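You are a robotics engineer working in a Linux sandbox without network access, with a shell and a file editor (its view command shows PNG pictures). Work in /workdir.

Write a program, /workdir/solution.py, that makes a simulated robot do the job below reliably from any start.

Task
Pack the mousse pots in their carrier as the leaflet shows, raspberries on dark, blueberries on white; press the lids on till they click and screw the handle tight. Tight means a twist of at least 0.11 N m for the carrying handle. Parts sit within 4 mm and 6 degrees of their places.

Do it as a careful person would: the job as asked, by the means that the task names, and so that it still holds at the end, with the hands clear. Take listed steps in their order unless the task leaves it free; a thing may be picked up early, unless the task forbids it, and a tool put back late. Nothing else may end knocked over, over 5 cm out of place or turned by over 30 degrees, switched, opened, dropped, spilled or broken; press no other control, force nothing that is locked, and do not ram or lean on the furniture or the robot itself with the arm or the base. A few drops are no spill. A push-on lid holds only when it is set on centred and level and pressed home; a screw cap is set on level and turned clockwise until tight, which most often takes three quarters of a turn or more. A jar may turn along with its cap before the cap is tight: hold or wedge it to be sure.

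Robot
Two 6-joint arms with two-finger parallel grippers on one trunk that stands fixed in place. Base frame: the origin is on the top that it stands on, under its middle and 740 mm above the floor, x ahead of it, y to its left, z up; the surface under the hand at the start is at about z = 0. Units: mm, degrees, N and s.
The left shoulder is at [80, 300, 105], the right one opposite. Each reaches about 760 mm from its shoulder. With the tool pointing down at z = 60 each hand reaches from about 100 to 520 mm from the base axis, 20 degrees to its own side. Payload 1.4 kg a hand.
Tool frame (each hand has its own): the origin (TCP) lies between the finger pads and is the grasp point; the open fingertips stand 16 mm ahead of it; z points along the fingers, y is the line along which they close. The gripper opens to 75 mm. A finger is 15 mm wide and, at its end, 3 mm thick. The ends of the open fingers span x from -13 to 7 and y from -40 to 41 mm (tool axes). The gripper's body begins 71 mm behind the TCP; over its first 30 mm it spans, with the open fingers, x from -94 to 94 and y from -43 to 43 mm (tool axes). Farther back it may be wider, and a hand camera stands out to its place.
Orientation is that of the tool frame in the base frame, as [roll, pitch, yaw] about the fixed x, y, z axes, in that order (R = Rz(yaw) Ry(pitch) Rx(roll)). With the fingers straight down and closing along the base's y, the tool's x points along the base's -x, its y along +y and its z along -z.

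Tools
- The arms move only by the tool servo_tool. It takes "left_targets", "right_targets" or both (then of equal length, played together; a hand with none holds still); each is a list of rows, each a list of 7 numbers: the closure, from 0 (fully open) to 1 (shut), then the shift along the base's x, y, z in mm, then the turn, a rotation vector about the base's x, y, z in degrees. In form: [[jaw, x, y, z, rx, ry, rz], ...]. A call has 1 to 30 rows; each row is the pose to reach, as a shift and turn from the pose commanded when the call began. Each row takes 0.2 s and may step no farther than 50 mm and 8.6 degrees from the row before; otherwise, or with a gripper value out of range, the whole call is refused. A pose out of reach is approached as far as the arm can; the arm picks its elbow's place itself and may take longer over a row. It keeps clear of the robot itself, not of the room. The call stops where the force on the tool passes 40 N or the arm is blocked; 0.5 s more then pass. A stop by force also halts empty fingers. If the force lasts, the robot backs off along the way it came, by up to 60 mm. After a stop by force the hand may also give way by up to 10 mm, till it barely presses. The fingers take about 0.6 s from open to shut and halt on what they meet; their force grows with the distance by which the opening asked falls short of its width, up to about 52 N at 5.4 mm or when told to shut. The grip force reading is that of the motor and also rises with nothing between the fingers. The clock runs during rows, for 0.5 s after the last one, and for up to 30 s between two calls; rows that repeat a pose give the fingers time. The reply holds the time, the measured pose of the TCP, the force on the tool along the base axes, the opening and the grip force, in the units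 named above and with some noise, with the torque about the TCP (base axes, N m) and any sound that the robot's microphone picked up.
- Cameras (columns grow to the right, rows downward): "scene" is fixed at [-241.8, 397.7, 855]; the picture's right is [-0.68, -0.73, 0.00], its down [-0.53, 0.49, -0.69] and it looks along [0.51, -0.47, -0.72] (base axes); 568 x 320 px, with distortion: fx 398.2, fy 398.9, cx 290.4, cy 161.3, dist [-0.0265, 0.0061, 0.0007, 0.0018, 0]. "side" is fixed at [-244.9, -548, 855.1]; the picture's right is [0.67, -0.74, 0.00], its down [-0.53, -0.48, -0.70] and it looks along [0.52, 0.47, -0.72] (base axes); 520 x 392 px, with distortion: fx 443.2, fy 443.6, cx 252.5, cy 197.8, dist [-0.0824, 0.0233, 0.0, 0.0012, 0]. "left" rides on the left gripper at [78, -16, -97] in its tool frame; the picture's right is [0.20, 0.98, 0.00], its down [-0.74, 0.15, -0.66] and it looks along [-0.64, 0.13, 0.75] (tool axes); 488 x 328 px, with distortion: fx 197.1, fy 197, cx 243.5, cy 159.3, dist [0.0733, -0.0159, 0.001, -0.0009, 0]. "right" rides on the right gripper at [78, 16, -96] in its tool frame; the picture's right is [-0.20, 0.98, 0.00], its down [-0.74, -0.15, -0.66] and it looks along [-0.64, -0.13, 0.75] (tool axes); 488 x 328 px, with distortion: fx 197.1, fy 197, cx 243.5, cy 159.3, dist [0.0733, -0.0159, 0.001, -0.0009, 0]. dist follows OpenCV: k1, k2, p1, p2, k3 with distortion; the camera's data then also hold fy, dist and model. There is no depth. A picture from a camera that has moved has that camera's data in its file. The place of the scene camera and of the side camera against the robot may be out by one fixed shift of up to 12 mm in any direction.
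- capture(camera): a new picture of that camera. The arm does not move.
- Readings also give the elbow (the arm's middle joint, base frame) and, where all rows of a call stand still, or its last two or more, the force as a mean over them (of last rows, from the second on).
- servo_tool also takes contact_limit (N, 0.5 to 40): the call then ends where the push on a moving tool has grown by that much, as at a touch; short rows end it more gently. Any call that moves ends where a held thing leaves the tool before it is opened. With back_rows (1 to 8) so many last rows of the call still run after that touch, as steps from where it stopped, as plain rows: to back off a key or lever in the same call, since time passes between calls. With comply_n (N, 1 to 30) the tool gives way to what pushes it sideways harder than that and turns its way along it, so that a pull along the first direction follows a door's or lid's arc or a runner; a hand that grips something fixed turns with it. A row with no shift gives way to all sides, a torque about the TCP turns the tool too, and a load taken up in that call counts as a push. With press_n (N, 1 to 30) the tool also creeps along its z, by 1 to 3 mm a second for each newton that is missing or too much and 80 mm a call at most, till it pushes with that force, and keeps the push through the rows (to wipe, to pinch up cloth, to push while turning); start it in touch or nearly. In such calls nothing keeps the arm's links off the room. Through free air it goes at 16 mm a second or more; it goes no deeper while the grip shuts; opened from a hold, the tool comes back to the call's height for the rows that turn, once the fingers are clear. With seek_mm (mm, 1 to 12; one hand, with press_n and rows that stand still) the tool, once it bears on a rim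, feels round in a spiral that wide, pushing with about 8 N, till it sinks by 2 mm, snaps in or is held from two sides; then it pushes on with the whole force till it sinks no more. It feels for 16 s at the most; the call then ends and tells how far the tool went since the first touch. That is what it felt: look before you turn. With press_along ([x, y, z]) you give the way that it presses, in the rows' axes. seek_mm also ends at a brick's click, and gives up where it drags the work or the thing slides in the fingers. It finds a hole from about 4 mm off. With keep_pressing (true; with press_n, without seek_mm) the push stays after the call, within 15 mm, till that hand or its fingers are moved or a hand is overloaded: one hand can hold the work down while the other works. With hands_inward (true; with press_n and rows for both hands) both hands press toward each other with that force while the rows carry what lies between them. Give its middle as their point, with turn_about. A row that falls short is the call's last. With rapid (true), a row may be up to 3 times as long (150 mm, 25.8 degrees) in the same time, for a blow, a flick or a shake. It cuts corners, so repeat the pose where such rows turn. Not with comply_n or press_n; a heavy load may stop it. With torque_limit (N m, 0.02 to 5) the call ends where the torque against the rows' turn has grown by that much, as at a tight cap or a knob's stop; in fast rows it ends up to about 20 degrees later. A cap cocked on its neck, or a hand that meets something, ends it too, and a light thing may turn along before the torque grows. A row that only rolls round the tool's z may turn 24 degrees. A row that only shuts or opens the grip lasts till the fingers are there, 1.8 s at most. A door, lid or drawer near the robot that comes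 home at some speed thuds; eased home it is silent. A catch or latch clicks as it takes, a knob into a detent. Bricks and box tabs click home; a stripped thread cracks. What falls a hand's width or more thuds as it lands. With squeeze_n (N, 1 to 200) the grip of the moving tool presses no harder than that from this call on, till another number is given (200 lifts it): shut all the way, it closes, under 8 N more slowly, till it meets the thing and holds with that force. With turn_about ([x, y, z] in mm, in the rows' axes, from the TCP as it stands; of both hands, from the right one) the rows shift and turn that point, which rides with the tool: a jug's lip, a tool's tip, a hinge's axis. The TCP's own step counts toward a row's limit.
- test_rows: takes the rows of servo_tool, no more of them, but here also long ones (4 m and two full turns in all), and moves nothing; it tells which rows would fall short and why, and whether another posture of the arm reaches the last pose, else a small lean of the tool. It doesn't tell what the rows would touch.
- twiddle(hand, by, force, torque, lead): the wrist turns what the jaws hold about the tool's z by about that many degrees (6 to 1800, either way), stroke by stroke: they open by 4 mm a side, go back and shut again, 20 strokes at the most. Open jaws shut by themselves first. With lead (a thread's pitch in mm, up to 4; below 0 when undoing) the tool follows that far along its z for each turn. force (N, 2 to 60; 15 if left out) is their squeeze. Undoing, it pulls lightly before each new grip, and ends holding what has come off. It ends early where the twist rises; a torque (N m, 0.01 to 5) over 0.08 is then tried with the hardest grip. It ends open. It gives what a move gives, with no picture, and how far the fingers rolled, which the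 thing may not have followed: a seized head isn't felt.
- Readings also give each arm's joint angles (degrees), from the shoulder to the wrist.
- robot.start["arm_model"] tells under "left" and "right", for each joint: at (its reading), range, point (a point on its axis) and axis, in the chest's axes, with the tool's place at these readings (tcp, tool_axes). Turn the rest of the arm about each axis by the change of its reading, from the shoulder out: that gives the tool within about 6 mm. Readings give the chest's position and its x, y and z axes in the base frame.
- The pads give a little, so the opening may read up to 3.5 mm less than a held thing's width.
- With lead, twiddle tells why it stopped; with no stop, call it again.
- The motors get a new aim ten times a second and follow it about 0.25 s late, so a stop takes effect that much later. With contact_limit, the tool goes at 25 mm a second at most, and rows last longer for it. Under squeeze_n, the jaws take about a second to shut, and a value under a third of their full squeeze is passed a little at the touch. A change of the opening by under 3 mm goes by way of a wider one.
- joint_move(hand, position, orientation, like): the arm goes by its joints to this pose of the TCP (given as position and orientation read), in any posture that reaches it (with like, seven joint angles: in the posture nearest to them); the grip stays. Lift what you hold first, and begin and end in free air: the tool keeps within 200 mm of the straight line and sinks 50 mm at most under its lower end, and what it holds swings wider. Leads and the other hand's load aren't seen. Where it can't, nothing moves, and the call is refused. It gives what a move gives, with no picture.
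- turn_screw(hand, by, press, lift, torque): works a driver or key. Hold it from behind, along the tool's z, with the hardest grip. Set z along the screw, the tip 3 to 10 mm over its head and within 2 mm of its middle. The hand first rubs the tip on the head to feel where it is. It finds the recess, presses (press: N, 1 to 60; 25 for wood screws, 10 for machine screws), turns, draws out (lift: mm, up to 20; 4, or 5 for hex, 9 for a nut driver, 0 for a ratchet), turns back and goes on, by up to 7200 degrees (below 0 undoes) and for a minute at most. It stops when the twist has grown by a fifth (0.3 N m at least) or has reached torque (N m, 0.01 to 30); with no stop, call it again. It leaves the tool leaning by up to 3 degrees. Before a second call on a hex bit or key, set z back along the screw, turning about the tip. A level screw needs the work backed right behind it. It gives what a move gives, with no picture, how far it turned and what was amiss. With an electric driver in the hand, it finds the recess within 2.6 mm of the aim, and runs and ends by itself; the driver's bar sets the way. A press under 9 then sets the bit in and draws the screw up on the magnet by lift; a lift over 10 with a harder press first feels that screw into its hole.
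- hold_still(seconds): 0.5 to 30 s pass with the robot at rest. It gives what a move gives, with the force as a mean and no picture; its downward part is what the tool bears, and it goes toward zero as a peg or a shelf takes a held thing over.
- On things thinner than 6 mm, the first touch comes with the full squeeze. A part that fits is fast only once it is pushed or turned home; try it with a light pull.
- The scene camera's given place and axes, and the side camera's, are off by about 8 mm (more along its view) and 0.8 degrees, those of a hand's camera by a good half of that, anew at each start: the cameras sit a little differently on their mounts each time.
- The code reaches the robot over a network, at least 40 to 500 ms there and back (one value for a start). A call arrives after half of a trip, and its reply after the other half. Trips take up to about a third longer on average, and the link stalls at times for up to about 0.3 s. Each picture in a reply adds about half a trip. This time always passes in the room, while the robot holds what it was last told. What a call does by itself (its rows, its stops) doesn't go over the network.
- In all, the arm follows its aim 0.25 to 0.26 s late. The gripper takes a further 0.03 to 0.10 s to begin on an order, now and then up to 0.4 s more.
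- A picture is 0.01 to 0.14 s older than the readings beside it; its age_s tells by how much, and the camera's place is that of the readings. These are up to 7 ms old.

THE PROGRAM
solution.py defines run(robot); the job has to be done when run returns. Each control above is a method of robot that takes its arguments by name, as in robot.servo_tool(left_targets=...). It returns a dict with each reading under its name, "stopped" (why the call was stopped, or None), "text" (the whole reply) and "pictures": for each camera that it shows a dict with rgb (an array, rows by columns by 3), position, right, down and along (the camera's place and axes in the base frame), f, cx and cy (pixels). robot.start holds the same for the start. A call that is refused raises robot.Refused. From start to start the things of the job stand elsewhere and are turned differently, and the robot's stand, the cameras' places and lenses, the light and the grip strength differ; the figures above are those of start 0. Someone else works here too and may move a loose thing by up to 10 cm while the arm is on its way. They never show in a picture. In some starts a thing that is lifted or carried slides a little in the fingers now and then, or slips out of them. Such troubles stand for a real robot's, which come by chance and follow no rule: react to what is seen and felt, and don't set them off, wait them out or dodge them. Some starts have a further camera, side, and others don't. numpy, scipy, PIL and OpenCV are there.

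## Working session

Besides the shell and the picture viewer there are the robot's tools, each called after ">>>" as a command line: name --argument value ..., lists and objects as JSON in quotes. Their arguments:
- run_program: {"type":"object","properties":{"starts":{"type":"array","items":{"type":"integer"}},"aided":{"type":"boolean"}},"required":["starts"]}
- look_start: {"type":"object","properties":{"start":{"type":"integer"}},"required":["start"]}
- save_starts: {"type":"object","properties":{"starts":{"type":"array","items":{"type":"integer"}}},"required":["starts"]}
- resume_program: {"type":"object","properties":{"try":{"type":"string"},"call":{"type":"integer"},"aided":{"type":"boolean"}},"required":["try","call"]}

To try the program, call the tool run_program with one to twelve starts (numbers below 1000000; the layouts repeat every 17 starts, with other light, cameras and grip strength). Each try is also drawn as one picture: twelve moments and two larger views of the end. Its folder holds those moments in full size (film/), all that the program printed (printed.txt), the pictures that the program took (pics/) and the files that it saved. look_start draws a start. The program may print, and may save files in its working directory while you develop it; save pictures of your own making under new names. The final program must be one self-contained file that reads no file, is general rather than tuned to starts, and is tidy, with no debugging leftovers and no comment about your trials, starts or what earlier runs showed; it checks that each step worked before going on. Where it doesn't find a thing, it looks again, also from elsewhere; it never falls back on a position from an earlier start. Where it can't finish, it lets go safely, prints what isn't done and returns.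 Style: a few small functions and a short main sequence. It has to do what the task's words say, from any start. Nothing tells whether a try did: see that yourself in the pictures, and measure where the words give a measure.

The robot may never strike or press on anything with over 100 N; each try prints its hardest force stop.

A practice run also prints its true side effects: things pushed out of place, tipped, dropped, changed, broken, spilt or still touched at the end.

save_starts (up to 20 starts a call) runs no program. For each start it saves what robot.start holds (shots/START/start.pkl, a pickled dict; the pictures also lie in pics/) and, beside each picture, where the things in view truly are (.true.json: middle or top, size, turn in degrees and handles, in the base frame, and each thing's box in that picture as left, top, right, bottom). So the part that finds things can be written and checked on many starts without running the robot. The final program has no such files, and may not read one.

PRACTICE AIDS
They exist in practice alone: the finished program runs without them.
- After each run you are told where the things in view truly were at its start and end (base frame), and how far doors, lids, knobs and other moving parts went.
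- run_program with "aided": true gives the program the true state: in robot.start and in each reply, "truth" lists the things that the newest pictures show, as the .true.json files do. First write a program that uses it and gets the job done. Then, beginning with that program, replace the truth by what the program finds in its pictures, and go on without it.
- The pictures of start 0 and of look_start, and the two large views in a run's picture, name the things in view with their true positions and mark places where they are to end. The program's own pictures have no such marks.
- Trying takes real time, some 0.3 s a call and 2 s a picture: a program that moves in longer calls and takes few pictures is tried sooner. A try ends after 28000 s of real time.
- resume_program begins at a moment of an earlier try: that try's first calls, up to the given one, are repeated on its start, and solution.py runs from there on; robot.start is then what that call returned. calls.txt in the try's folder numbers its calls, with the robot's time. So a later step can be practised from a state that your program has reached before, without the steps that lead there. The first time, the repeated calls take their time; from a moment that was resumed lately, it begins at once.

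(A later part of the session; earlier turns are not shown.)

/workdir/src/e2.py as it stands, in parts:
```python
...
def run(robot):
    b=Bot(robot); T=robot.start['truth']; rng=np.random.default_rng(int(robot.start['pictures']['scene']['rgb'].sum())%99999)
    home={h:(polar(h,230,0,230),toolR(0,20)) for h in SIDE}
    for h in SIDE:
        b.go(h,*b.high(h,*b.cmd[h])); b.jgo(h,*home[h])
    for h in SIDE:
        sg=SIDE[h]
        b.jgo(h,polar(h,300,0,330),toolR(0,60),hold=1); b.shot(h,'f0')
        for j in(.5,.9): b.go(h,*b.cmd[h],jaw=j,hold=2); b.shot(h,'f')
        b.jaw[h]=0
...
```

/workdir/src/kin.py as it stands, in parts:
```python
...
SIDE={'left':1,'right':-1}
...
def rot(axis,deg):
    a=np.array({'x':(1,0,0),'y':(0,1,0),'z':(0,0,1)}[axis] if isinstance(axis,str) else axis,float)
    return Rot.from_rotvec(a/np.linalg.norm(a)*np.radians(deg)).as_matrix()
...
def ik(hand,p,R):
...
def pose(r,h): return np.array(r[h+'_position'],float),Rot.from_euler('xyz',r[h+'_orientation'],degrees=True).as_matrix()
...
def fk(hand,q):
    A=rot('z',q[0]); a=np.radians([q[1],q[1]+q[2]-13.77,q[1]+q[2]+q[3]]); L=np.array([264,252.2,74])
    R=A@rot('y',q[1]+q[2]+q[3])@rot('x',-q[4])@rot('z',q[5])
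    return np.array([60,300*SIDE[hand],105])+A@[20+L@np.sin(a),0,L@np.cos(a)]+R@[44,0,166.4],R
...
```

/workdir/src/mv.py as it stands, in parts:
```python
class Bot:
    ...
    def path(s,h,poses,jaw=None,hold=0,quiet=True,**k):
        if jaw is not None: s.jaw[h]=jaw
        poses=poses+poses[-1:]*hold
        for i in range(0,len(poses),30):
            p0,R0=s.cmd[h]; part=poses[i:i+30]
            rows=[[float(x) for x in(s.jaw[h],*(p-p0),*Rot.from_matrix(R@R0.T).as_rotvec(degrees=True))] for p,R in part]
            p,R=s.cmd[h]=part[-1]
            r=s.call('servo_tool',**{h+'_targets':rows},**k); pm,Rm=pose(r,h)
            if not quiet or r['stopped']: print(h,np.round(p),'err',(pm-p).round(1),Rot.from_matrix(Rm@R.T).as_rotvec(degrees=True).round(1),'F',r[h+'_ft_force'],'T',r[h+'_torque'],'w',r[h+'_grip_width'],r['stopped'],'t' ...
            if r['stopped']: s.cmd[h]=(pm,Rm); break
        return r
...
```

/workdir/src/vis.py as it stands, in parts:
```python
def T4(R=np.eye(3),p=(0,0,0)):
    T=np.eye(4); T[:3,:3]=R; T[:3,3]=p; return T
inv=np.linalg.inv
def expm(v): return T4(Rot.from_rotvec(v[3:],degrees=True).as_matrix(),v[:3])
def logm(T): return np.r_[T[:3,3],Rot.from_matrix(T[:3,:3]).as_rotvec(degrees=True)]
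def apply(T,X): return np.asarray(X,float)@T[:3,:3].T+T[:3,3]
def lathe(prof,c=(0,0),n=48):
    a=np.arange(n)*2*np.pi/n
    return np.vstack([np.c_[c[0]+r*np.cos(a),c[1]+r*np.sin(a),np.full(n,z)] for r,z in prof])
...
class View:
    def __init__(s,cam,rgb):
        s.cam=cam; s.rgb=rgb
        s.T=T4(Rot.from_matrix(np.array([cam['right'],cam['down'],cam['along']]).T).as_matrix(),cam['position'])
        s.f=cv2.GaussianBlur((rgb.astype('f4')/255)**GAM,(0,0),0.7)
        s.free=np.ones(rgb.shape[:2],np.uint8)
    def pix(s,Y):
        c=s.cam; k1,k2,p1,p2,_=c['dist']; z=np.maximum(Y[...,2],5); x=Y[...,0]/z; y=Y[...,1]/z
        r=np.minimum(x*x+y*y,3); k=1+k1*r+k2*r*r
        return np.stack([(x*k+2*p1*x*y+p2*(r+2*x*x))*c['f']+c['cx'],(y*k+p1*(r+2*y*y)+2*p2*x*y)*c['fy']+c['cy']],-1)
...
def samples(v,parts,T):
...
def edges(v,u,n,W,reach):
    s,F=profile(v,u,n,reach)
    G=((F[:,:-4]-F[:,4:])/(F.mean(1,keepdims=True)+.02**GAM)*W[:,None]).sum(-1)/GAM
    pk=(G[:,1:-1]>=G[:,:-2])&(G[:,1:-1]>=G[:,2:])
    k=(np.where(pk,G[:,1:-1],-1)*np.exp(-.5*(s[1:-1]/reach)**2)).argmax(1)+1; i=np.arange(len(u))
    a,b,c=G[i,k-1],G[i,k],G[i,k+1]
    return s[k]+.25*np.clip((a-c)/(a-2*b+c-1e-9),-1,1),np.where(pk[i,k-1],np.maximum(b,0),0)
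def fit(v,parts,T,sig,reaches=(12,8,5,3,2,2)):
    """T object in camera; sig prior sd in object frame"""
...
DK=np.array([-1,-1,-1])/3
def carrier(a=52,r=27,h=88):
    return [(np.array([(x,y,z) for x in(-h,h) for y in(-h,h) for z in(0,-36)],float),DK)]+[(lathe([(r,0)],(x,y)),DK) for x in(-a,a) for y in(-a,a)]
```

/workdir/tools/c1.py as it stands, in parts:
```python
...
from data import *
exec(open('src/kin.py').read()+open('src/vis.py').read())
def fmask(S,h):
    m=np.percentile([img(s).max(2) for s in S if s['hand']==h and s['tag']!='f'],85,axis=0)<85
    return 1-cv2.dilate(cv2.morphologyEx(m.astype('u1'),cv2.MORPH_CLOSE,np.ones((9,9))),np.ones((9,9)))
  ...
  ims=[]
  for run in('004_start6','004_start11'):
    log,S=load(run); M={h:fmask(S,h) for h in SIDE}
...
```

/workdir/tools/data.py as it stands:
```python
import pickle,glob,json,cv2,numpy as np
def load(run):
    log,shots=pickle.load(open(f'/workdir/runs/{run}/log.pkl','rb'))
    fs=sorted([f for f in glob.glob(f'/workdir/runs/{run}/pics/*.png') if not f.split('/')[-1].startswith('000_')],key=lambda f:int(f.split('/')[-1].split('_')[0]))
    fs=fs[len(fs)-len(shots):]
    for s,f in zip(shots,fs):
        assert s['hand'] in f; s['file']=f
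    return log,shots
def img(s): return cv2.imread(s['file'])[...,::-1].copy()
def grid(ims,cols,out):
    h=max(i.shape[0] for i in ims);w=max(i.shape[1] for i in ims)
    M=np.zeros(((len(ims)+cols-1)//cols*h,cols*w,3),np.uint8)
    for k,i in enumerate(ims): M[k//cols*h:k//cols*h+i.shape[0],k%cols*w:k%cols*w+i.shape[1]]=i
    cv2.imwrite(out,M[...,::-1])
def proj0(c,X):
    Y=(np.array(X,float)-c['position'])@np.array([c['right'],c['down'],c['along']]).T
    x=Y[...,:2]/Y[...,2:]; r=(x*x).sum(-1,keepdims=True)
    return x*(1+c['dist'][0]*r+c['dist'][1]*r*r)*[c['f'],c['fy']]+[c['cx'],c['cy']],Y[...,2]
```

```bash
cd /workdir; python3 - <<'E'
s=open('src/vis.py').read()
s=s[:s.index('def carrier')]+'''GOLD=np.array([.5,.5,-1])
def carrier(a=49,r=25.8,h=88,t=24):
    return [(np.array([(x,y,z) for x in(-h,h) for y in(-h,h) for z in(0,-t)],float),DK)]+[(lathe([(r,0)],(x,y)),DK) for x in(-a,a) for y in(-a,a)]+[(lathe([(4,0),(4,12)]),np.array([.5,.5,-.3]))]
def shift(v,parts,T,reach):
    """coarse search: turn the camera so the outline meets the most edges"""
    P,u,n,W,I=samples(v,parts,T)
    if len(P)<10: return T
    L=cv2.GaussianBlur(np.log(v.f+.02),(0,0),1.5); gy,gx=np.gradient(L,axis=(0,1))
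    o=np.mgrid[-reach:reach+1:2,-reach:reach+1:2].reshape(2,-1).T
    Ts=[expm(np.r_[0,0,0,np.degrees(a/197),0]) for a in o]
    g=np.stack([v.pix(apply(t,P)) for t in Ts]).astype('f4')
    G=sum((cv2.remap(d,g,None,cv2.INTER_LINEAR)*W).sum(-1)*n[:,k] for k,d in enumerate((gx,gy)))
    return Ts[np.clip(G,-.01,.06).sum(1).argmax()]@T
'''
open('src/vis.py','w').write(s)
E
cat > tools/c2.py <<'E'
from c1 import *
out={}
for run in('004_start6','004_start11','005_start2','005_start9','005_start5','005_start8'):
    log,S=load(run); M={h:fmask(S,h) for h in SIDE}
    for h in SIDE:
      Z=[];O=[]
      for s in S:
        if s['hand']==h and isinstance(s['tag'],tuple) and 'carrier' in s['tag'][0]:
            t=s['truth'][0]; C=T4(rot('z',t['yaw']),np.array(t['centre'])+[0,0,6])
            v=View(s['cam'],img(s)); v.free=M[h]
            T=shift(v,carrier(),inv(v.T)@C,22)
            T,H,q,n=fit(v,carrier(),T,[15,15,15,4,4,4])
            if n<100: continue
            P,u,nn,W,I=samples(v,carrier(),T); d,g=edges(v,u,nn,W,3); X=apply(inv(T),P); c=np.sign(X)*[49,49,0]; wl=((I>0)&(I<5))[:,None]
            Ds=(c/49*wl,(X-c)/25.8*wl,X*[0,0,1/24]*(I==0)[:,None],X*[.25,.25,0]*(I==5)[:,None],X*[0,0,1/12]*(I==5)[:,None])
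            J=np.stack([((v.pix(apply(T@expm(e*.01),X))-u)*nn).sum(1)*100 for e in np.eye(6)]+[((v.pix(apply(T,X+D*.01))-u)*nn).sum(1)*100 for D in Ds],1)
            w=(g>.1)*1.
            for _ in range(5): x=np.linalg.lstsq(J*w[:,None],d*w,rcond=None)[0]; w=(g>.1)/(1+((d-J@x)/.5)**2)
            x[abs(x)<1e-6]=np.nan
            Z.append(np.r_[x[6:]+[49,25.8,24,4,12],q,np.median(abs(d[g>.1]))]); O.append((s,v.T,T,H,q,C))
      print(run,h,np.nanmedian(Z,0).round(2),np.sort(np.array(Z)[:,5])[:4].round(2)); out[run,h]=O
pickle.dump(out,open('v/car.pkl','wb'))
E
python3 tools/c2.py; python3 - <<'E'
import sys; sys.path[:0]=['tools','src']
from c1 import *
np.set_printoptions(suppress=True,linewidth=150)
log,S=load('005_start9'); i=[k for k,l in enumerate(log) if l[0]=='mark'][0]
for n,k,r,c in log[i+1:][:21]+log[i+1:][42:]:
    print(n[:4],(c['left'][0]-log[i-1][3]['left'][0]).round(1),(pose(r,'left')[0]-log[i-1][3]['left'][0]).round(1),(ik('left',*pose(r,'left'))-ik('left',*c['left'])).round(2))
E
```

```text
004_start6 left [ 4.9030000e+01  2.5930000e+01 -2.2299858e+05  3.0400000e+00
  1.2160000e+01  1.4000000e-01  1.9000000e-01] [0.05 0.11 0.11 0.14]
004_start6 right [48.84 25.83 22.85  4.63 11.21  0.18  0.18] [0.05 0.05 0.12 0.18]
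004_start11 left [49.09 25.63 23.09  3.58 10.31  0.15  0.54] [0.06 0.08 0.12 0.15]
004_start11 right [4.87200000e+01 2.62700000e+01 3.88800000e+01 1.36882229e+07
 1.36882309e+07 1.20000000e-01 2.20000000e-01] [0.04 0.09 0.11 0.12]
005_start2 left [49.24 25.93 23.38  4.02 12.22  0.21  0.37] [0.05 0.05 0.06 0.06]
005_start2 right [49.15 26.36 42.39  6.41 11.75  0.06  0.61] [0.03 0.04 0.04 0.04]
005_start9 left [4.94100000e+01 2.55600000e+01 2.35400000e+01 2.71918964e+08
 2.71918972e+08 3.00000000e-01 3.20000000e-01] [0.09 0.09 0.12 0.17]
005_start9 right [49.09 26.03 22.25  2.92 11.45  0.12  0.33] [0.04 0.06 0.07 0.08]
005_start5 left [49.08 26.19 24.08  5.48 11.45  0.08  0.49] [0.04 0.05 0.05 0.05]
005_start5 right [49.2  25.68 20.56  4.03 10.53  0.18  0.28] [0.04 0.05 0.05 0.09]
005_start8 left [49.11 25.9  24.86  2.75  9.76  0.13  0.4 ] [0.05 0.05 0.06 0.08]
005_start8 right [ 4.86700000e+01  2.61100000e+01  2.30500000e+01 -6.95842181e+08
  1.04600000e+01  1.20000000e-01  3.10000000e-01] [0.03 0.03 0.06 0.07]
serv [ 1.5  0.  -0. ] [-86.6 -54.2  63. ] [-14.59 -26.28  19.52 -11.25   6.56 -23.59]
serv [ 3.  0. -0.] [-85.  -55.5  63.8] [-14.68 -26.23  19.51 -11.4    6.51 -23.48]
serv [ 4.5  0.  -0. ] [-84.4 -55.6  63.6] [-14.68 -26.41  19.85 -11.47   6.44 -23.52]
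serv [ 6.  0. -0.] [-83.3 -55.1  63.4] [-14.55 -26.55  20.13 -11.51   6.4  -23.47]
serv [ 7.5  0.  -0. ] [-81.4 -55.   63.1] [-14.32 -26.67  20.52 -11.84   6.14 -23.29]
serv [ 6.  0. -0.] [-81.7 -55.2  63.1] [-14.29 -26.33  20.05 -11.71   6.08 -23.18]
serv [ 4.5  0.  -0. ] [-82.  -55.9  63.1] [-14.35 -25.94  19.54 -11.59   6.08 -23.13]
serv [ 3.  0. -0.] [-82.4 -56.2  63.2] [-14.4  -25.69  19.17 -11.55   6.17 -23.13]
serv [ 1.5  0.  -0. ] [-83.2 -56.4  64.2] [-14.4  -25.48  18.63 -11.35   6.08 -23.01]
serv [-0.  0. -0.] [-85.1 -56.9  64.7] [-14.59 -25.46  18.38 -11.24   6.1  -23.03]
serv [-1.5  0.  -0. ] [-86.  -56.3  64. ] [-14.57 -25.36  18.28 -11.19   6.2  -23.01]
serv [-3.  0. -0.] [-87.7 -57.1  64.4] [-14.77 -25.2   17.89 -10.99   6.19 -23.07]
serv [-4.5  0.  -0. ] [-89.1 -57.6  64. ] [-14.9  -25.09  17.75 -10.98   6.21 -23.15]
serv [-6.  0. -0.] [-90.  -57.6  65.1] [-14.93 -25.    17.34 -10.87   6.24 -23.1 ]
serv [-7.5  0.  -0. ] [-91.  -57.7  65.4] [-15.06 -24.86  17.03 -10.76   6.44 -23.24]
serv [-6.  0. -0.] [-90.9 -57.6  65.4] [-15.08 -25.12  17.36 -10.75   6.39 -23.3 ]
serv [-4.5  0.  -0. ] [-90.5 -57.2  65.4] [-15.07 -25.44  17.8  -10.86   6.42 -23.38]
serv [-3.  0. -0.] [-89.9 -56.6  65.2] [-14.99 -25.78  18.29 -11.02   6.41 -23.41]
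serv [-1.5  0.  -0. ] [-89.3 -56.3  64.7] [-14.91 -26.03  18.76 -11.16   6.3  -23.38]
serv [-0.  0. -0.] [-88.9 -55.7  64.7] [-14.88 -26.39  19.22 -11.26   6.38 -23.53]
hold [-0.  0. -0.] [-88.8 -55.6  64.8] [-14.85 -26.37  19.18 -11.24   6.36 -23.51]
serv [-0.   0.   1.5] [-85.2 -57.1  63.1] [-14.78 -25.58  19.22 -11.77   6.52 -23.53]
serv [-0.  0.  3.] [-85.5 -57.   63.1] [-14.86 -25.72  19.73 -12.1    6.66 -23.6 ]
serv [-0.   0.   4.5] [-85.7 -56.8  65.1] [-14.79 -25.76  19.71 -12.08   6.52 -23.54]
serv [-0.  0.  6.] [-86.  -56.6  68.4] [-14.79 -25.98  19.66 -12.16   6.52 -23.52]
serv [-0.   0.   7.5] [-86.2 -56.6  71.8] [-14.85 -26.02  19.38 -12.04   6.6  -23.57]
serv [-0.  0.  6.] [-86.2 -56.5  71.8] [-14.77 -25.94  18.91 -11.7    6.46 -23.51]
serv [-0.   0.   4.5] [-86.1 -56.5  71.6] [-14.82 -25.77  18.38 -11.29   6.59 -23.55]
serv [-0.  0.  3.] [-86.3 -56.5  68.9] [-14.81 -25.74  18.5  -11.23   6.53 -23.53]
serv [-0.   0.   1.5] [-85.9 -56.7  66.6] [-14.83 -25.63  18.49 -11.21   6.6  -23.58]
serv [-0.  0. -0.] [-85.8 -56.9  65.5] [-14.85 -25.45  18.14 -10.91   6.6  -23.56]
serv [-0.   0.  -1.5] [-86.1 -56.7  62.3] [-14.85 -25.5   18.46 -10.96   6.61 -23.62]
serv [-0.  0. -3.] [-85.9 -56.8  61.1] [-14.84 -25.45  18.3  -10.85   6.61 -23.62]
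serv [-0.   0.  -4.5] [-86.  -56.6  59.7] [-14.85 -25.59  18.41 -10.9    6.65 -23.59]
serv [-0.  0. -6.] [-85.9 -57.1  57.5] [-14.87 -25.64  18.6  -11.09   6.57 -23.6 ]
serv [-0.   0.  -7.5] [-85.8 -56.8  56.4] [-14.8  -25.65  18.48 -10.96   6.53 -23.55]
serv [-0.  0. -6.] [-85.9 -56.8  56.4] [-14.82 -25.77  18.98 -11.34   6.54 -23.56]
serv [-0.   0.  -4.5] [-85.9 -56.8  56.5] [-14.82 -25.86  19.44 -11.71   6.54 -23.56]
serv [-0.  0. -3.] [-86.  -56.6  58.3] [-14.82 -25.94  19.51 -11.79   6.58 -23.53]
serv [-0.   0.  -1.5] [-85.7 -56.8  61.2] [-14.85 -26.04  19.46 -11.97   6.66 -23.61]
serv [-0.  0. -0.] [-86.1 -56.5  63.5] [-14.82 -26.18  19.48 -11.99   6.59 -23.55]
hold [-0.  0. -0.] [-86.  -56.6  63.7] [-14.82 -26.13  19.39 -11.95   6.59 -23.55]
```

```bash
cd /workdir; sed -i 's/np.clip(G,-.01,.06)/np.clip(-G,-.01,.06)/' src/vis.py; sed -i '2i np.set_printoptions(suppress=True,linewidth=170)' tools/data.py; python3 tools/c2.py; python3 - <<'E'
import sys; sys.path[:0]=['tools','src']
from c1 import *
for run in('005_start9','005_start2','005_start5','005_start8'):
  log,S=load(run); seen=set()
  for i,l in enumerate(log):
    if len(l)<4: continue
    n,k,r,c=l
    ex=[x for x in r['text'].split('\n') if not x.startswith(('left_','right_','chest','time_s','left joints','right joints'))]
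    if ex and len(seen)<4: print(run,i,[e[:260] for e in ex],[a for a in r if not a.startswith(('left_','right_','chest'))] if not seen else ''); seen.add(i)
E
```

```text
004_start6 left [49.03 25.83 21.92  3.15 11.63  0.84  0.09] [0.68 0.73 0.77 0.84]
004_start6 right [49.12 25.76 24.45  3.54 10.91  0.84  0.09] [0.72 0.79 0.83 0.84]
004_start11 left [  49.09   25.88 7988.76    3.19   11.26    0.77    0.1 ] [0.7  0.72 0.75 0.77]
004_start11 right [  49.13   25.63 -104.22    3.53   11.15    0.67    0.18] [0.63 0.64 0.64 0.67]
005_start2 left [49.15 25.81 23.32  3.2  11.73  0.7   0.15] [0.24 0.35 0.51 0.62]
005_start2 right [49.1  25.82 22.3   3.28 11.59  0.73  0.11] [0.6  0.63 0.63 0.68]
005_start9 left [49.23 25.51 23.38  2.62 11.2   0.81  0.11] [0.66 0.71 0.71 0.73]
005_start9 right [49.13 25.87 23.23  3.48 11.22  0.8   0.1 ] [0.33 0.48 0.66 0.69]
005_start5 left [49.09 25.88 23.55  3.43 11.28  0.77  0.1 ] [0.64 0.67 0.7  0.73]
005_start5 right [49.22 25.68 23.43  4.03 10.91  0.68  0.13] [0.56 0.58 0.61 0.62]
005_start8 left [49.19 25.82 23.37  3.14 11.63  0.73  0.13] [0.67 0.67 0.68 0.69]
005_start8 right [49.15 25.76 22.91  3.54 10.5   0.77  0.12] [0.67 0.69 0.7  0.71]
005_start9 18 ["left hand out of reach, approached as far as the arm can: row 3 (row 3: the arm would meet the robot's body; short by 25.0 mm and 0.0 degrees)"] ['stopped', 'text', 'time_s', 'left hand out of reach, approached as far as the arm can', "left joints allow a turn about the tool's z of"]
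005_start9 19 ['left hand out of reach, approached as far as the arm can: row 3 (row 3: joint 4 at its end (1 is at the shoulder); short by 9.0 mm and 0.0 degrees)'] 
005_start9 26 ['left hand out of reach, approached as far as the arm can: row 4 (row 4: joint 4 at its end (1 is at the shoulder); short by 9.0 mm and 3.0 degrees)'] 
005_start9 29 ['left hand out of reach, approached as far as the arm can: row 4 (row 4: joint 4 at its end (1 is at the shoulder); short by 7.0 mm and 8.0 degrees)'] 
005_start2 21 ['left hand out of reach, approached as far as the arm can: row 2 (row 2: the arm would meet the other arm; short by 10.0 mm and 1.0 degrees)'] ['stopped', 'text', 'time_s', 'left hand out of reach, approached as far as the arm can', "left joints allow a turn about the tool's z of"]
005_start2 22 ['stops so far: 1', 'stopped in row 3 (left hand): the arm was blocked (hand on the other arm); the commanded pose is now the measured one'] 
005_start2 23 ['stops so far: 1'] 
005_start2 24 ['stops so far: 1'] 
005_start5 149 ['right hand out of reach, approached as far as the arm can: row 3 (row 3: the arm would meet the other arm; short by 7.0 mm and 1.0 degrees)'] ['stopped', 'text', 'time_s', 'right hand out of reach, approached as far as the arm can', "right joints allow a turn about the tool's z of"]
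005_start8 134 ["right hand out of reach, approached as far as the arm can: row 4 (row 4: the arm would meet the robot's body; short by 12.0 mm and 0.0 degrees)"] ['stopped', 'text', 'time_s', 'right hand out of reach, approached as far as the arm can', "right joints allow a turn about the tool's z of"]
```

```bash
cd /workdir; cat > tools/c3.py <<'E'
from c1 import *
from scipy.optimize import least_squares
D=pickle.load(open('v/car.pkl','rb'))
def jac(h,q):
    T=T4(*fk(h,q)[::-1]); return np.stack([logm(inv(T)@T4(*fk(h,q+e*.01)[::-1]))*100 for e in np.eye(6)],1)
def basis(h,q,kind):
    J=jac(h,q); p,R=fk(h,q); B=[np.eye(6)*[5,5,5,2,2,2]]
    a=np.radians([q[1],q[1]+q[2]-13.77,q[1]+q[2]+q[3]]); s=np.sin(a)
    if 'o' in kind: B+=[J*2]
    if 'g' in kind: B+=[np.c_[J[:,1]*s[0],J[:,1]*s[1],J[:,1]*s[2],J[:,2]*s[1],J[:,2]*s[2],J[:,3]*s[2],J[:,4]*np.sin(np.radians(q[4]))]]
    if 's' in kind: B+=[J*np.radians(q-[0,25,80,70,0,0])*2]
    if 'h' in kind: B+=[J*np.sin(np.radians(q))*2,J*np.cos(np.radians(q))*2]
    if '2' in kind: B+=[J*np.sin(2*np.radians(q))*1,J*np.cos(2*np.radians(q))*1]
    if 'b' in kind: 
        T=T4(R,p-[60,300*SIDE[h],0]); B+=[np.stack([logm(inv(T)@expm(e*.01)@T)*100 for e in np.eye(6)],1)*[3,3,3,.5,.5,.5]]
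    return np.hstack(B)
if __name__=='__main__':
 for kind in('','o','og','os','oh','ogh','oghb','ogh2b'):
  A=[]
  for (run,h),O in D.items():
    O=[o for o in O if o[4]>.55]
    if len(O)<12: continue
    E=[];B=[];Wt=[]
    for s,Tc,T,H,q,C in O:
        p,R=pose(s['read'],h); Tt=T4(R,p); M=inv(Tt)@Tc
        E+=[logm(inv(Tt)@C@inv(T)@inv(M))]
        Bc=np.stack([logm(inv(Tt)@C@expm(e*.01)@inv(C)@Tt)*100 for e in np.eye(6)],1)*[.4,.4,.4,0,0,.4]
        B+=[np.c_[basis(h,ik(h,p,R),kind),Bc]]
    E=np.array(E);B=np.array(B); w=1/np.array([.5,.5,.5,.15,.15,.15]); res=[]
    for i in range(len(E)):
        k=np.arange(len(E))!=i; b=(B[k]*w[:,None]).reshape(-1,B.shape[2]); x=np.linalg.solve(b.T@b+np.eye(b.shape[1]),b.T@(E[k]*w).ravel()); res+=[E[i]-B[i]@x]
    A+=[np.sqrt(np.mean(np.square(res),0))]
    if kind in('','os'): print(kind,run,h,E.mean(0).round(1) if not kind else (x[:-6]*([5,5,5]+[2]*15)).round(1),A[-1].round(2))
  print('==',kind,np.mean(A,0).round(2))
E
python3 tools/c3.py
```

```text
 005_start2 left [15.1  6.1 10.3 -2.2  3.9 -0.8] [2.83 3.2  1.88 1.87 0.99 0.86]
 005_start2 right [-8.3 -6.8  3.4  1.5 -0.2 -0.6] [2.28 1.21 2.54 1.18 2.03 0.55]
 005_start9 left [ 5.3 -8.1  1.2 -1.6 -1.7 -1.9] [1.15 1.8  1.66 1.72 1.31 0.5 ]
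 005_start9 right [-5.6  4.8  0.9  1.2 -1.6 -2.9] [1.33 1.62 1.65 1.63 1.93 0.61]
 005_start5 left [ 1.7 -7.5 -5.3  0.7 -2.9  0.4] [3.25 2.8  2.3  3.1  1.26 1.  ]
 005_start5 right [-0.8  7.1 -3.2  0.3 -2.5  0.8] [2.32 1.59 1.23 1.02 0.44 0.42]
 005_start8 left [ 1.3  4.7  4.7 -1.3  1.   3.4] [0.89 1.17 0.91 0.74 1.   0.29]
 005_start8 right [-0.2 -0.2 -6.5 -0.9 -1.4 -1.2] [1.25 1.04 1.09 1.09 1.09 0.38]
==  [1.91 1.8  1.66 1.54 1.26 0.58]
== o [1.08 0.9  0.96 0.15 0.15 0.14]
== og [1.06 0.94 0.8  0.15 0.15 0.14]
os 005_start2 left [ 1.7 -3.9  0.2 -0.6  0.2 -0.1 -0.9  2.8 -2.   3.7  2.2 -0.5 -1.2 -0.2  0.6  0.4 -0.7 -0.3] [1.98 1.   1.57 0.18 0.28 0.16]
os 005_start2 right [-6.5 -2.9  0.  -0.3 -0.5 -0.1  0.1  0.4 -0.5  1.4 -1.8 -0.4 -0.9 -0.9  0.2  0.5 -0.3 -0.2] [1.24 0.99 0.76 0.19 0.23 0.19]
os 005_start9 left [ 7.  -5.6 -0.2 -0.1 -0.1 -1.3 -1.3 -0.6  0.8 -1.8  2.6 -2.   0.6  0.8  0.3 -0.1  0.1  0.1] [0.42 0.78 0.6  0.14 0.09 0.16]
os 005_start9 right [ 0.2 -0.   1.2 -0.4  0.1 -1.4  2.1 -0.3  0.3 -2.2 -2.5 -1.4 -0.   0.5 -0.2 -0.6 -0.4 -0. ] [0.64 0.68 0.58 0.12 0.09 0.15]
os 005_start5 left [ 0.7 -0.7 -6.8 -0.   0.1  0.3 -2.1 -1.2  1.9 -3.5  0.4  0.2  1.6  1.6 -0.1 -0.9 -0.7  0.3] [1.22 0.98 1.08 0.23 0.19 0.34]
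os 005_start5 right [ 5.4 -2.5 -7.6  0.2 -0.4  0.2  1.4 -0.6  2.  -3.5 -0.1 -0.1 -0.3  0.8  0.7  0.8  0.3 -0.1] [0.87 1.01 0.93 0.2  0.18 0.15]
os 005_start8 left [-1.4  3.3 -0.1 -0.2 -0.2  1.3 -1.   1.  -0.4  1.   1.5  1.7 -0.5  0.5  0.8  0.2 -0.4  0. ] [0.66 0.94 0.41 0.12 0.12 0.18]
os 005_start8 right [-0.1 -1.7 -4.1 -0.1 -0.3 -0.6 -0.9 -1.   1.  -1.1  1.4 -0.8  1.1  0.8 -0.1 -0.6 -0.4  0.1] [0.62 0.7  0.58 0.18 0.13 0.17]
== os [0.96 0.88 0.81 0.17 0.16 0.19]
== oh [0.94 0.91 0.84 0.18 0.17 0.2 ]
== ogh [0.9  0.92 0.83 0.16 0.15 0.19]
== oghb [0.66 0.72 0.58 0.13 0.13 0.14]
== ogh2b [0.71 0.73 0.62 0.13 0.14 0.16]
```

```bash
cd /workdir; python3 - <<'E'
s=open('tools/c3.py').read()
s=s.replace("    return np.hstack(B)","""    ro=np.array([0,0,0,1,1,1.])[:,None]; Wp=np.r_[R.T,np.zeros((3,3))]; Wr=np.r_[np.zeros((3,3)),R.T]
    if 'R' in kind: B+=[J*ro*2]
    if 'P' in kind: B+=[J*.4]
    if 'W' in kind: B+=[Wr*2]
    if 'C' in kind: B+=[Wp*3]
    if 'L' in kind: B+=[Wp*d for d in (p-[300,0,100])*.015]
    if 'M' in kind: B+=[Wr*d for d in (p-[300,0,100])*.003]
    if 'G' in kind: B+=[.3*np.c_[J[:,1]*s[0],J[:,1]*s[1],J[:,1]*s[2],J[:,2]*s[1],J[:,2]*s[2],J[:,3]*s[2],J[:,4]*np.sin(np.radians(q[4]))]]
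    if 'H' in kind: B+=[J*np.sin(np.radians(q))*.4,J*np.cos(np.radians(q))*.4]
    return np.hstack(B)""")
s=s.replace("for kind in('','o','og','os','oh','ogh','oghb','ogh2b')","for kind in sys.argv[1:]").replace("if kind in('','os'): print(kind,run,h,E.mean(0).round(1) if not kind else (x[:-6]*([5,5,5]+[2]*15)).round(1),A[-1].round(2))","if '!' in kind: print(run,h,x[:-6].round(1),A[-1].round(2))")
open('tools/c3.py','w').write(s)
E
python3 tools/c3.py ob R W RP WP RPC WC WCL WPC 'RWPC!' WPCL WPCLM RWPCG RWPCGH RWPCGHLM
```

```text
== ob [0.69 0.65 0.53 0.14 0.15 0.13]
== R [1.89 1.77 1.65 0.15 0.15 0.14]
== W [1.89 1.77 1.65 0.34 0.36 0.25]
== RP [1.11 0.96 0.97 0.15 0.15 0.14]
== WP [1.06 0.95 0.92 0.16 0.16 0.13]
== RPC [0.81 0.77 0.69 0.15 0.15 0.14]
== WC [1.7  1.41 1.67 0.34 0.36 0.25]
== WCL [1.31 1.05 1.36 0.34 0.36 0.25]
== WPC [0.79 0.77 0.65 0.14 0.15 0.13]
005_start2 left [ 0.3 -0.9  0.3 -0.2  0.1 -0.3 -0.1  0.1  0.1  0.1  0.3 -0.3  1.4  1.2 -0.7  6.6  1.5 -0.1  0.5 -0.6 -0.1  1.9 -0.  -2.8] [2.08 1.09 1.27 0.17 0.24 0.14]
005_start2 right [-1.2 -0.6 -0.7 -0.1 -0.3 -0.1  0.   0.1  0.1  0.1 -0.1 -0.1  0.2 -0.5  1.2  4.7 -2.8 -0.1 -0.2 -0.3  0.   3.2  0.3 -1.4] [0.66 0.5  0.5  0.11 0.15 0.11]
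005_start9 left [ 1.4 -1.3  0.2 -0.  -0.  -0.8 -0.1 -0.  -0.  -0.   0.4 -0.8 -1.4 -0.4 -1.  -3.2  4.3 -0.2 -0.  -0.1 -0.1 -2.   0.4 -0.9] [0.59 0.71 0.59 0.1  0.08 0.13]
005_start9 right [-0.  -0.2 -0.  -0.2  0.1 -0.7  0.1 -0.2 -0.2 -0.2 -0.4 -0.7  1.   1.6 -1.2 -4.  -3.4 -0.1 -0.1 -0.2  0.1 -2.4  1.5  0.4] [0.63 0.61 0.7  0.1  0.11 0.14]
005_start5 left [ 0.1 -0.1 -1.2 -0.   0.1  0.1 -0.  -0.1 -0.1 -0.1  0.   0.1 -0.8  0.7 -2.1 -7.7  0.3  0.   0.1 -0.1 -0.  -5.3 -0.5 -1.4] [0.55 0.47 0.5  0.14 0.2  0.16]
005_start5 right [ 1.  -0.5 -0.9  0.  -0.2  0.   0.   0.1  0.1  0.1 -0.3  0.  -0.   0.   0.7 -5.7  3.1 -0.   0.3 -0.5  0.  -1.7  0.3  0.2] [0.87 1.17 0.92 0.18 0.19 0.16]
005_start8 left [-0.3  0.9 -0.1 -0.1 -0.1  0.7  0.  -0.1 -0.1 -0.1 -0.1  0.7 -0.4  0.9  1.6  1.2  1.8  0.2  0.5 -0.3  0.   0.4 -0.9 -0. ] [0.57 0.91 0.57 0.14 0.07 0.11]
005_start8 right [-0.1 -0.4 -1.3 -0.1 -0.1 -0.3  0.  -0.1 -0.1 -0.1  0.1 -0.3 -0.4  0.1 -1.1 -2.1  3.7 -0.1 -0.2 -0.   0.  -1.4 -1.2 -0.8] [0.56 0.75 0.52 0.17 0.15 0.1 ]
== RWPC! [0.81 0.77 0.69 0.14 0.15 0.13]
== WPCL [0.77 0.73 0.55 0.14 0.15 0.13]
== WPCLM [0.77 0.74 0.56 0.14 0.14 0.14]
== RWPCG [0.81 0.78 0.69 0.13 0.14 0.13]
== RWPCGH [0.74 0.76 0.66 0.14 0.14 0.14]
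== RWPCGHLM [0.75 0.73 0.57 0.13 0.13 0.14]
```

```bash
cd /workdir
python3 - <<'E'
import sys; sys.path[:0]=['tools','src']
from c1 import *
log,S=load('005_start9'); ims=[]
for h in SIDE:
    Ms=[inv(T4(*pose(s['read'],h)[::-1]))@View(s['cam'],img(s)).T for s in S if s['hand']==h]
    print(h,np.mean([logm(M) for M in Ms],0).round(2),np.std([logm(M) for M in Ms],0).round(2))
    for s in [s for s in S if s['hand']==h][0:3:2]:
        im=cv2.resize(((img(s)/255.)**.55*255).astype('u1'),None,fx=2,fy=2,interpolation=cv2.INTER_CUBIC); print(s['read'][h+'_grip_width'])
        for x in range(0,488,20): cv2.line(im,(2*x,200),(2*x,206),(255,0,0)); cv2.putText(im,str(x),(2*x-8,218),0,.33,(255,0,0))
        for y in range(120,328,20):
            cv2.putText(im,str(y),(0,2*y+3),0,.33,(255,0,0)); im[2*y,::40]=(255,255,0); im[2*y+1,::40]=(255,255,0)
        ims.append(im[200:])
grid(ims,2,'v/a.png')
E
```

```text
left [ 77.88 -16.05 -97.   -34.35 -28.    74.69] [0.21 0.18 0.21 0.04 0.04 0.03]
75.0
8.0
right [ 78.56  17.27 -96.16 -29.49 -36.26  96.81] [0.86 0.36 0.48 0.04 0.03 0.03]
75.0
8.0
```

View /workdir/v/a.png

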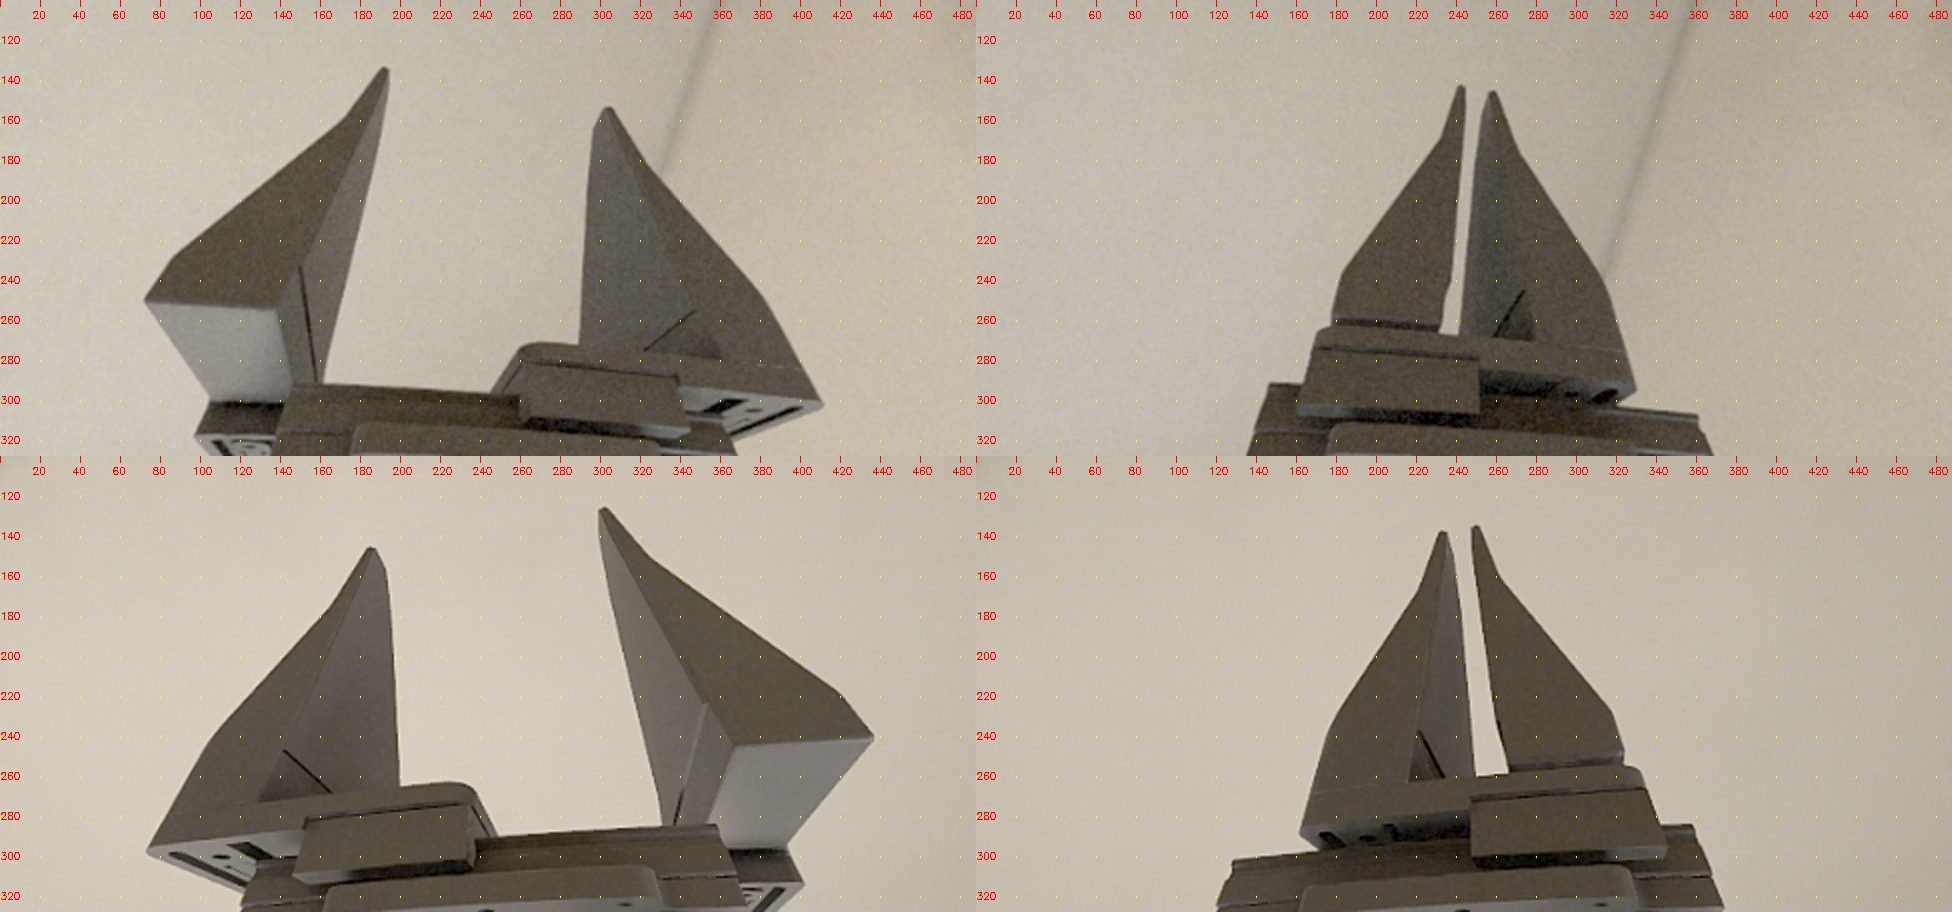

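```bash
cd /workdir; cat > tools/f1.py <<'E'
from c1 import *
from scipy.optimize import least_squares
RUNS=('004_start6','004_start11','005_start2','005_start9','005_start5','005_start8')
Vs=[]
for run in RUNS:
    log,S=load(run)
    for h in SIDE:
        Ms=np.array([logm(inv(T4(*pose(s['read'],h)[::-1]))@T4(np.eye(3),s['cam']['position']))[:3] for s in S if s['hand']==h]); print(run,h,Ms[1:3].mean(0).round(1),Ms.mean(0).round(1),Ms.std(0).round(2))
        for s in [s for s in S if s['hand']==h][:3]:
            v=View(s['cam'],img(s)); Vs.append((run+h,h,s['read'][h+'_grip_width'],v,inv(v.T)@T4(*pose(s['read'],h)[::-1])))
for k in range(20):
    d=pickle.load(open(f'shots/{k}/start.pkl','rb'))
    for h in SIDE:
        if k in(6,11,2,9,5,8): continue
        v=View(d['pictures'][h],d['pictures'][h]['rgb']); Vs.append((f'{k}{h}',h,75,v,inv(v.T)@T4(*pose(d,h)[::-1])))
_,_,_,v,T=[x for x in Vs if x[0]=='005_start9left'][0]
obs={'N0':[(-1,75,194,134),(1,75,302,153.5),(-1,8,244,143),(1,8,257,145)],'O0':[(-1,75,191,133.5),(1,75,306,153.5),(-1,8,241,142.5),(1,8,260,145)],'O1':[(-1,75,173,158),(1,75,323,180),(-1,8,233,169),(1,8,271,175)],'O2':[(-1,75,85,229),(1,75,380,243),(-1,8,183,237),(1,8,314,240)],'O3':[(-1,75,72,250),(-1,8,178,259)],'F0':[(1,75,297,163),(1,8,253,156),(-1,75,194,146)],'F1':[(1,75,290,272),(1,8,242,266),(-1,75,167,265)]}
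X=[]
for n,o in obs.items():
    r=least_squares(lambda x:np.r_[np.concatenate([v.pix(apply(T,[x[0],s*(w/2+x[1]),x[2]]))-(a,b) for s,w,a,b in o]),x[1]*(n[0]!='O')],[0,0,0.]); X+=[r.x]; print(n,r.x.round(1),r.fun.round(1))
X=np.array(X); X[[0,5,6],1]=0
def fingers(X,w): return [((X[i]+[0,w/2,0])*[1,s,1],DK) for s in(1,-1) for i in([0,1,2,5,6],[2,3,4,6])]
for *_,v,T in Vs: v.free[250:]=0
Ts={}
for k,h,w,v,T in Vs:
    if k not in Ts: Ts[k]=fit(v,fingers(X,w),shift(v,fingers(X,w),T,14),[5,5,5,.6,.6,.6])[0]
keys=list(Ts); X0=X.copy()
for it in range(6):
    N=21+6*len(keys); H=np.zeros((N,N)); b=np.zeros(N); done=set(); rs=[]
    for k,h,w,v,T0 in Vs:
        T=Ts[k]; o=21+6*keys.index(k); ix=np.r_[:21,o:o+6]
        for s in(1,-1):
            for i,j in((0,1),(1,2),(2,3),(3,4),(6,5),(5,0)):
                if w<70 and s*SIDE[h]<0 and i>4: continue
                f=lambda X,a:(X[i]*(1-a)+X[j]*a+[0,w/2,0])*[1,s,1]
                m=int(np.linalg.norm(v.pix(apply(T,f(X,0)))-v.pix(apply(T,f(X,1))))/2.5)+1; a=((np.arange(m)+.5)/m)[:,None]
                u=v.pix(apply(T,f(X,a))); t=v.pix(apply(T,f(X,a+.01)))-u; n=np.c_[t[:,1],-t[:,0]]*s; n/=np.linalg.norm(n,axis=1,keepdims=True)
                d,g=edges(v,u,n,np.tile(DK,(m,1)),3); wt=(g>.2)*(u[:,1]<250)/(1+(d/(2 if it<2 else .5))**2)**2
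                J=np.stack([((v.pix(apply(T,f(X+e.reshape(7,3)*.01,a)))-u)*n).sum(1)*100 for e in np.eye(21)]+[((v.pix(apply(expm(e*.01)@T,f(X,a)))-u)*n).sum(1)*100 for e in np.eye(6)],1)
                H[np.ix_(ix,ix)]+=J.T@(J*wt[:,None])*4; b[ix]+=J.T@(wt*d)*4; rs+=list(d[wt>.05])
        if k not in done:
            done.add(k); P=np.diag(1/np.array([2.5,2.5,3,.3,.3,.3])**2); H[o:o+6,o:o+6]+=P; b[o:o+6]-=P@logm(T@inv(T0))
    P=np.full((7,3),.1); P[[0,5,6],1]=100; P=np.diag(P.ravel()); H[:21,:21]+=P; b[:21]-=P@(X-X0).ravel()
    x=np.linalg.solve(H,b); X=X+x[:21].reshape(7,3)
    for i,k in enumerate(keys): Ts[k]=expm(x[21+6*i:27+6*i])@Ts[k]
    print(np.median(np.abs(rs)))
print(X.round(1).tolist()); E=np.array([logm(Ts[k]@inv(T0)) for k,h,w,v,T0 in Vs if w>70]); print(E.mean(0).round(2),E.std(0).round(2),abs(E).max(0).round(1)); print(E[0::2].mean(0).round(2),E[1::2].mean(0).round(2))
E
python3 tools/f1.py
```

```text
004_start6 left [ 77.4 -16.5 -96.4] [ 77.6 -16.4 -97.2] [0.23 0.33 0.32]
004_start6 right [ 78.8  18.5 -95.8] [ 77.5  17.8 -95.4] [1.1  0.8  0.33]
004_start11 left [ 77.4 -16.6 -96.6] [ 77.8 -16.3 -97. ] [0.27 0.31 0.29]
004_start11 right [ 77.9  17.6 -95.1] [ 77.4  16.8 -95.5] [0.75 1.15 0.33]
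005_start2 left [ 77.6 -16.1 -96.6] [ 78. -16. -97.] [0.3  0.21 0.23]
005_start2 right [ 79.6  17.3 -97.5] [ 79.3  16.5 -96.2] [0.52 0.96 0.5 ]
005_start9 left [ 77.6 -16.  -96.6] [ 77.9 -16.1 -97. ] [0.21 0.18 0.21]
005_start9 right [ 79.1  17.3 -97.2] [ 78.6  17.3 -96.2] [0.86 0.36 0.48]
005_start5 left [ 77.4 -15.8 -96.8] [ 77.8 -16.  -97.4] [0.4  0.26 0.24]
005_start5 right [ 80.3  16.2 -98.1] [ 79.6  17.7 -96.3] [0.98 1.11 0.64]
005_start8 left [ 77.3 -16.  -96.4] [ 77.7 -16.  -97.1] [0.29 0.28 0.35]
005_start8 right [ 79.5  17.9 -97.1] [ 78.7  17.6 -95.9] [1.26 0.63 0.64]
N0 [ 8.8 -2.2 -0.7] [-8.  -0.7 -0.3 -0.8 -0.8 -0.1 -7.8 -1.1 -2.2]
O0 [10.1 -0.8 -2.2] [-8.1 -1.1 -0.8 -0.5  0.4 -0.1 -8.  -0.9 -0. ]
O1 [  9.8   3.1 -24.5] [ -9.6  -0.4  -0.8   1.3   0.2  -1.1 -10.3  -3.    0. ]
O2 [  4.9  20.4 -57.2] [ -4.1  -6.8   0.    9.9  -0.8  -6.6 -10.    3.2   0. ]
O3 [  0.1  19.9 -64.8] [-0.1  1.4  0.1 -1.5  0. ]
F0 [-0.9 -1.9  0.7] [-1.1 -0.3 -6.8 -1.3 -8.3 -0.9 -1.9]
F1 [-43.7  -0.2 -49.7] [-0.5 -0.  -7.9  0.9 -7.2 -3.3 -0.2]
0.8248945163624057
0.6201698420354027
0.1790504900902501
0.0933923120260753
0.08928057183204893
0.08813834693719749
[[5.4, 0.1, 12.3], [6.4, 2.5, 13.1], [6.5, 7.6, -15.1], [6.5, 22.4, -50.6], [6.6, 21.5, -65.2], [-6.3, 0.0, 11.8], [-39.5, 1.1, -28.5]]
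[-0.1  -0.68  1.42  0.03 -0.11 -0.06] [3.06 3.59 4.6  0.21 0.21 0.31] [ 6.4 12.6 13.   0.6  0.7  0.8]
[ 0.31 -0.15  1.39 -0.03 -0.12 -0.08] [-0.51 -1.21  1.45  0.08 -0.1  -0.04]
```

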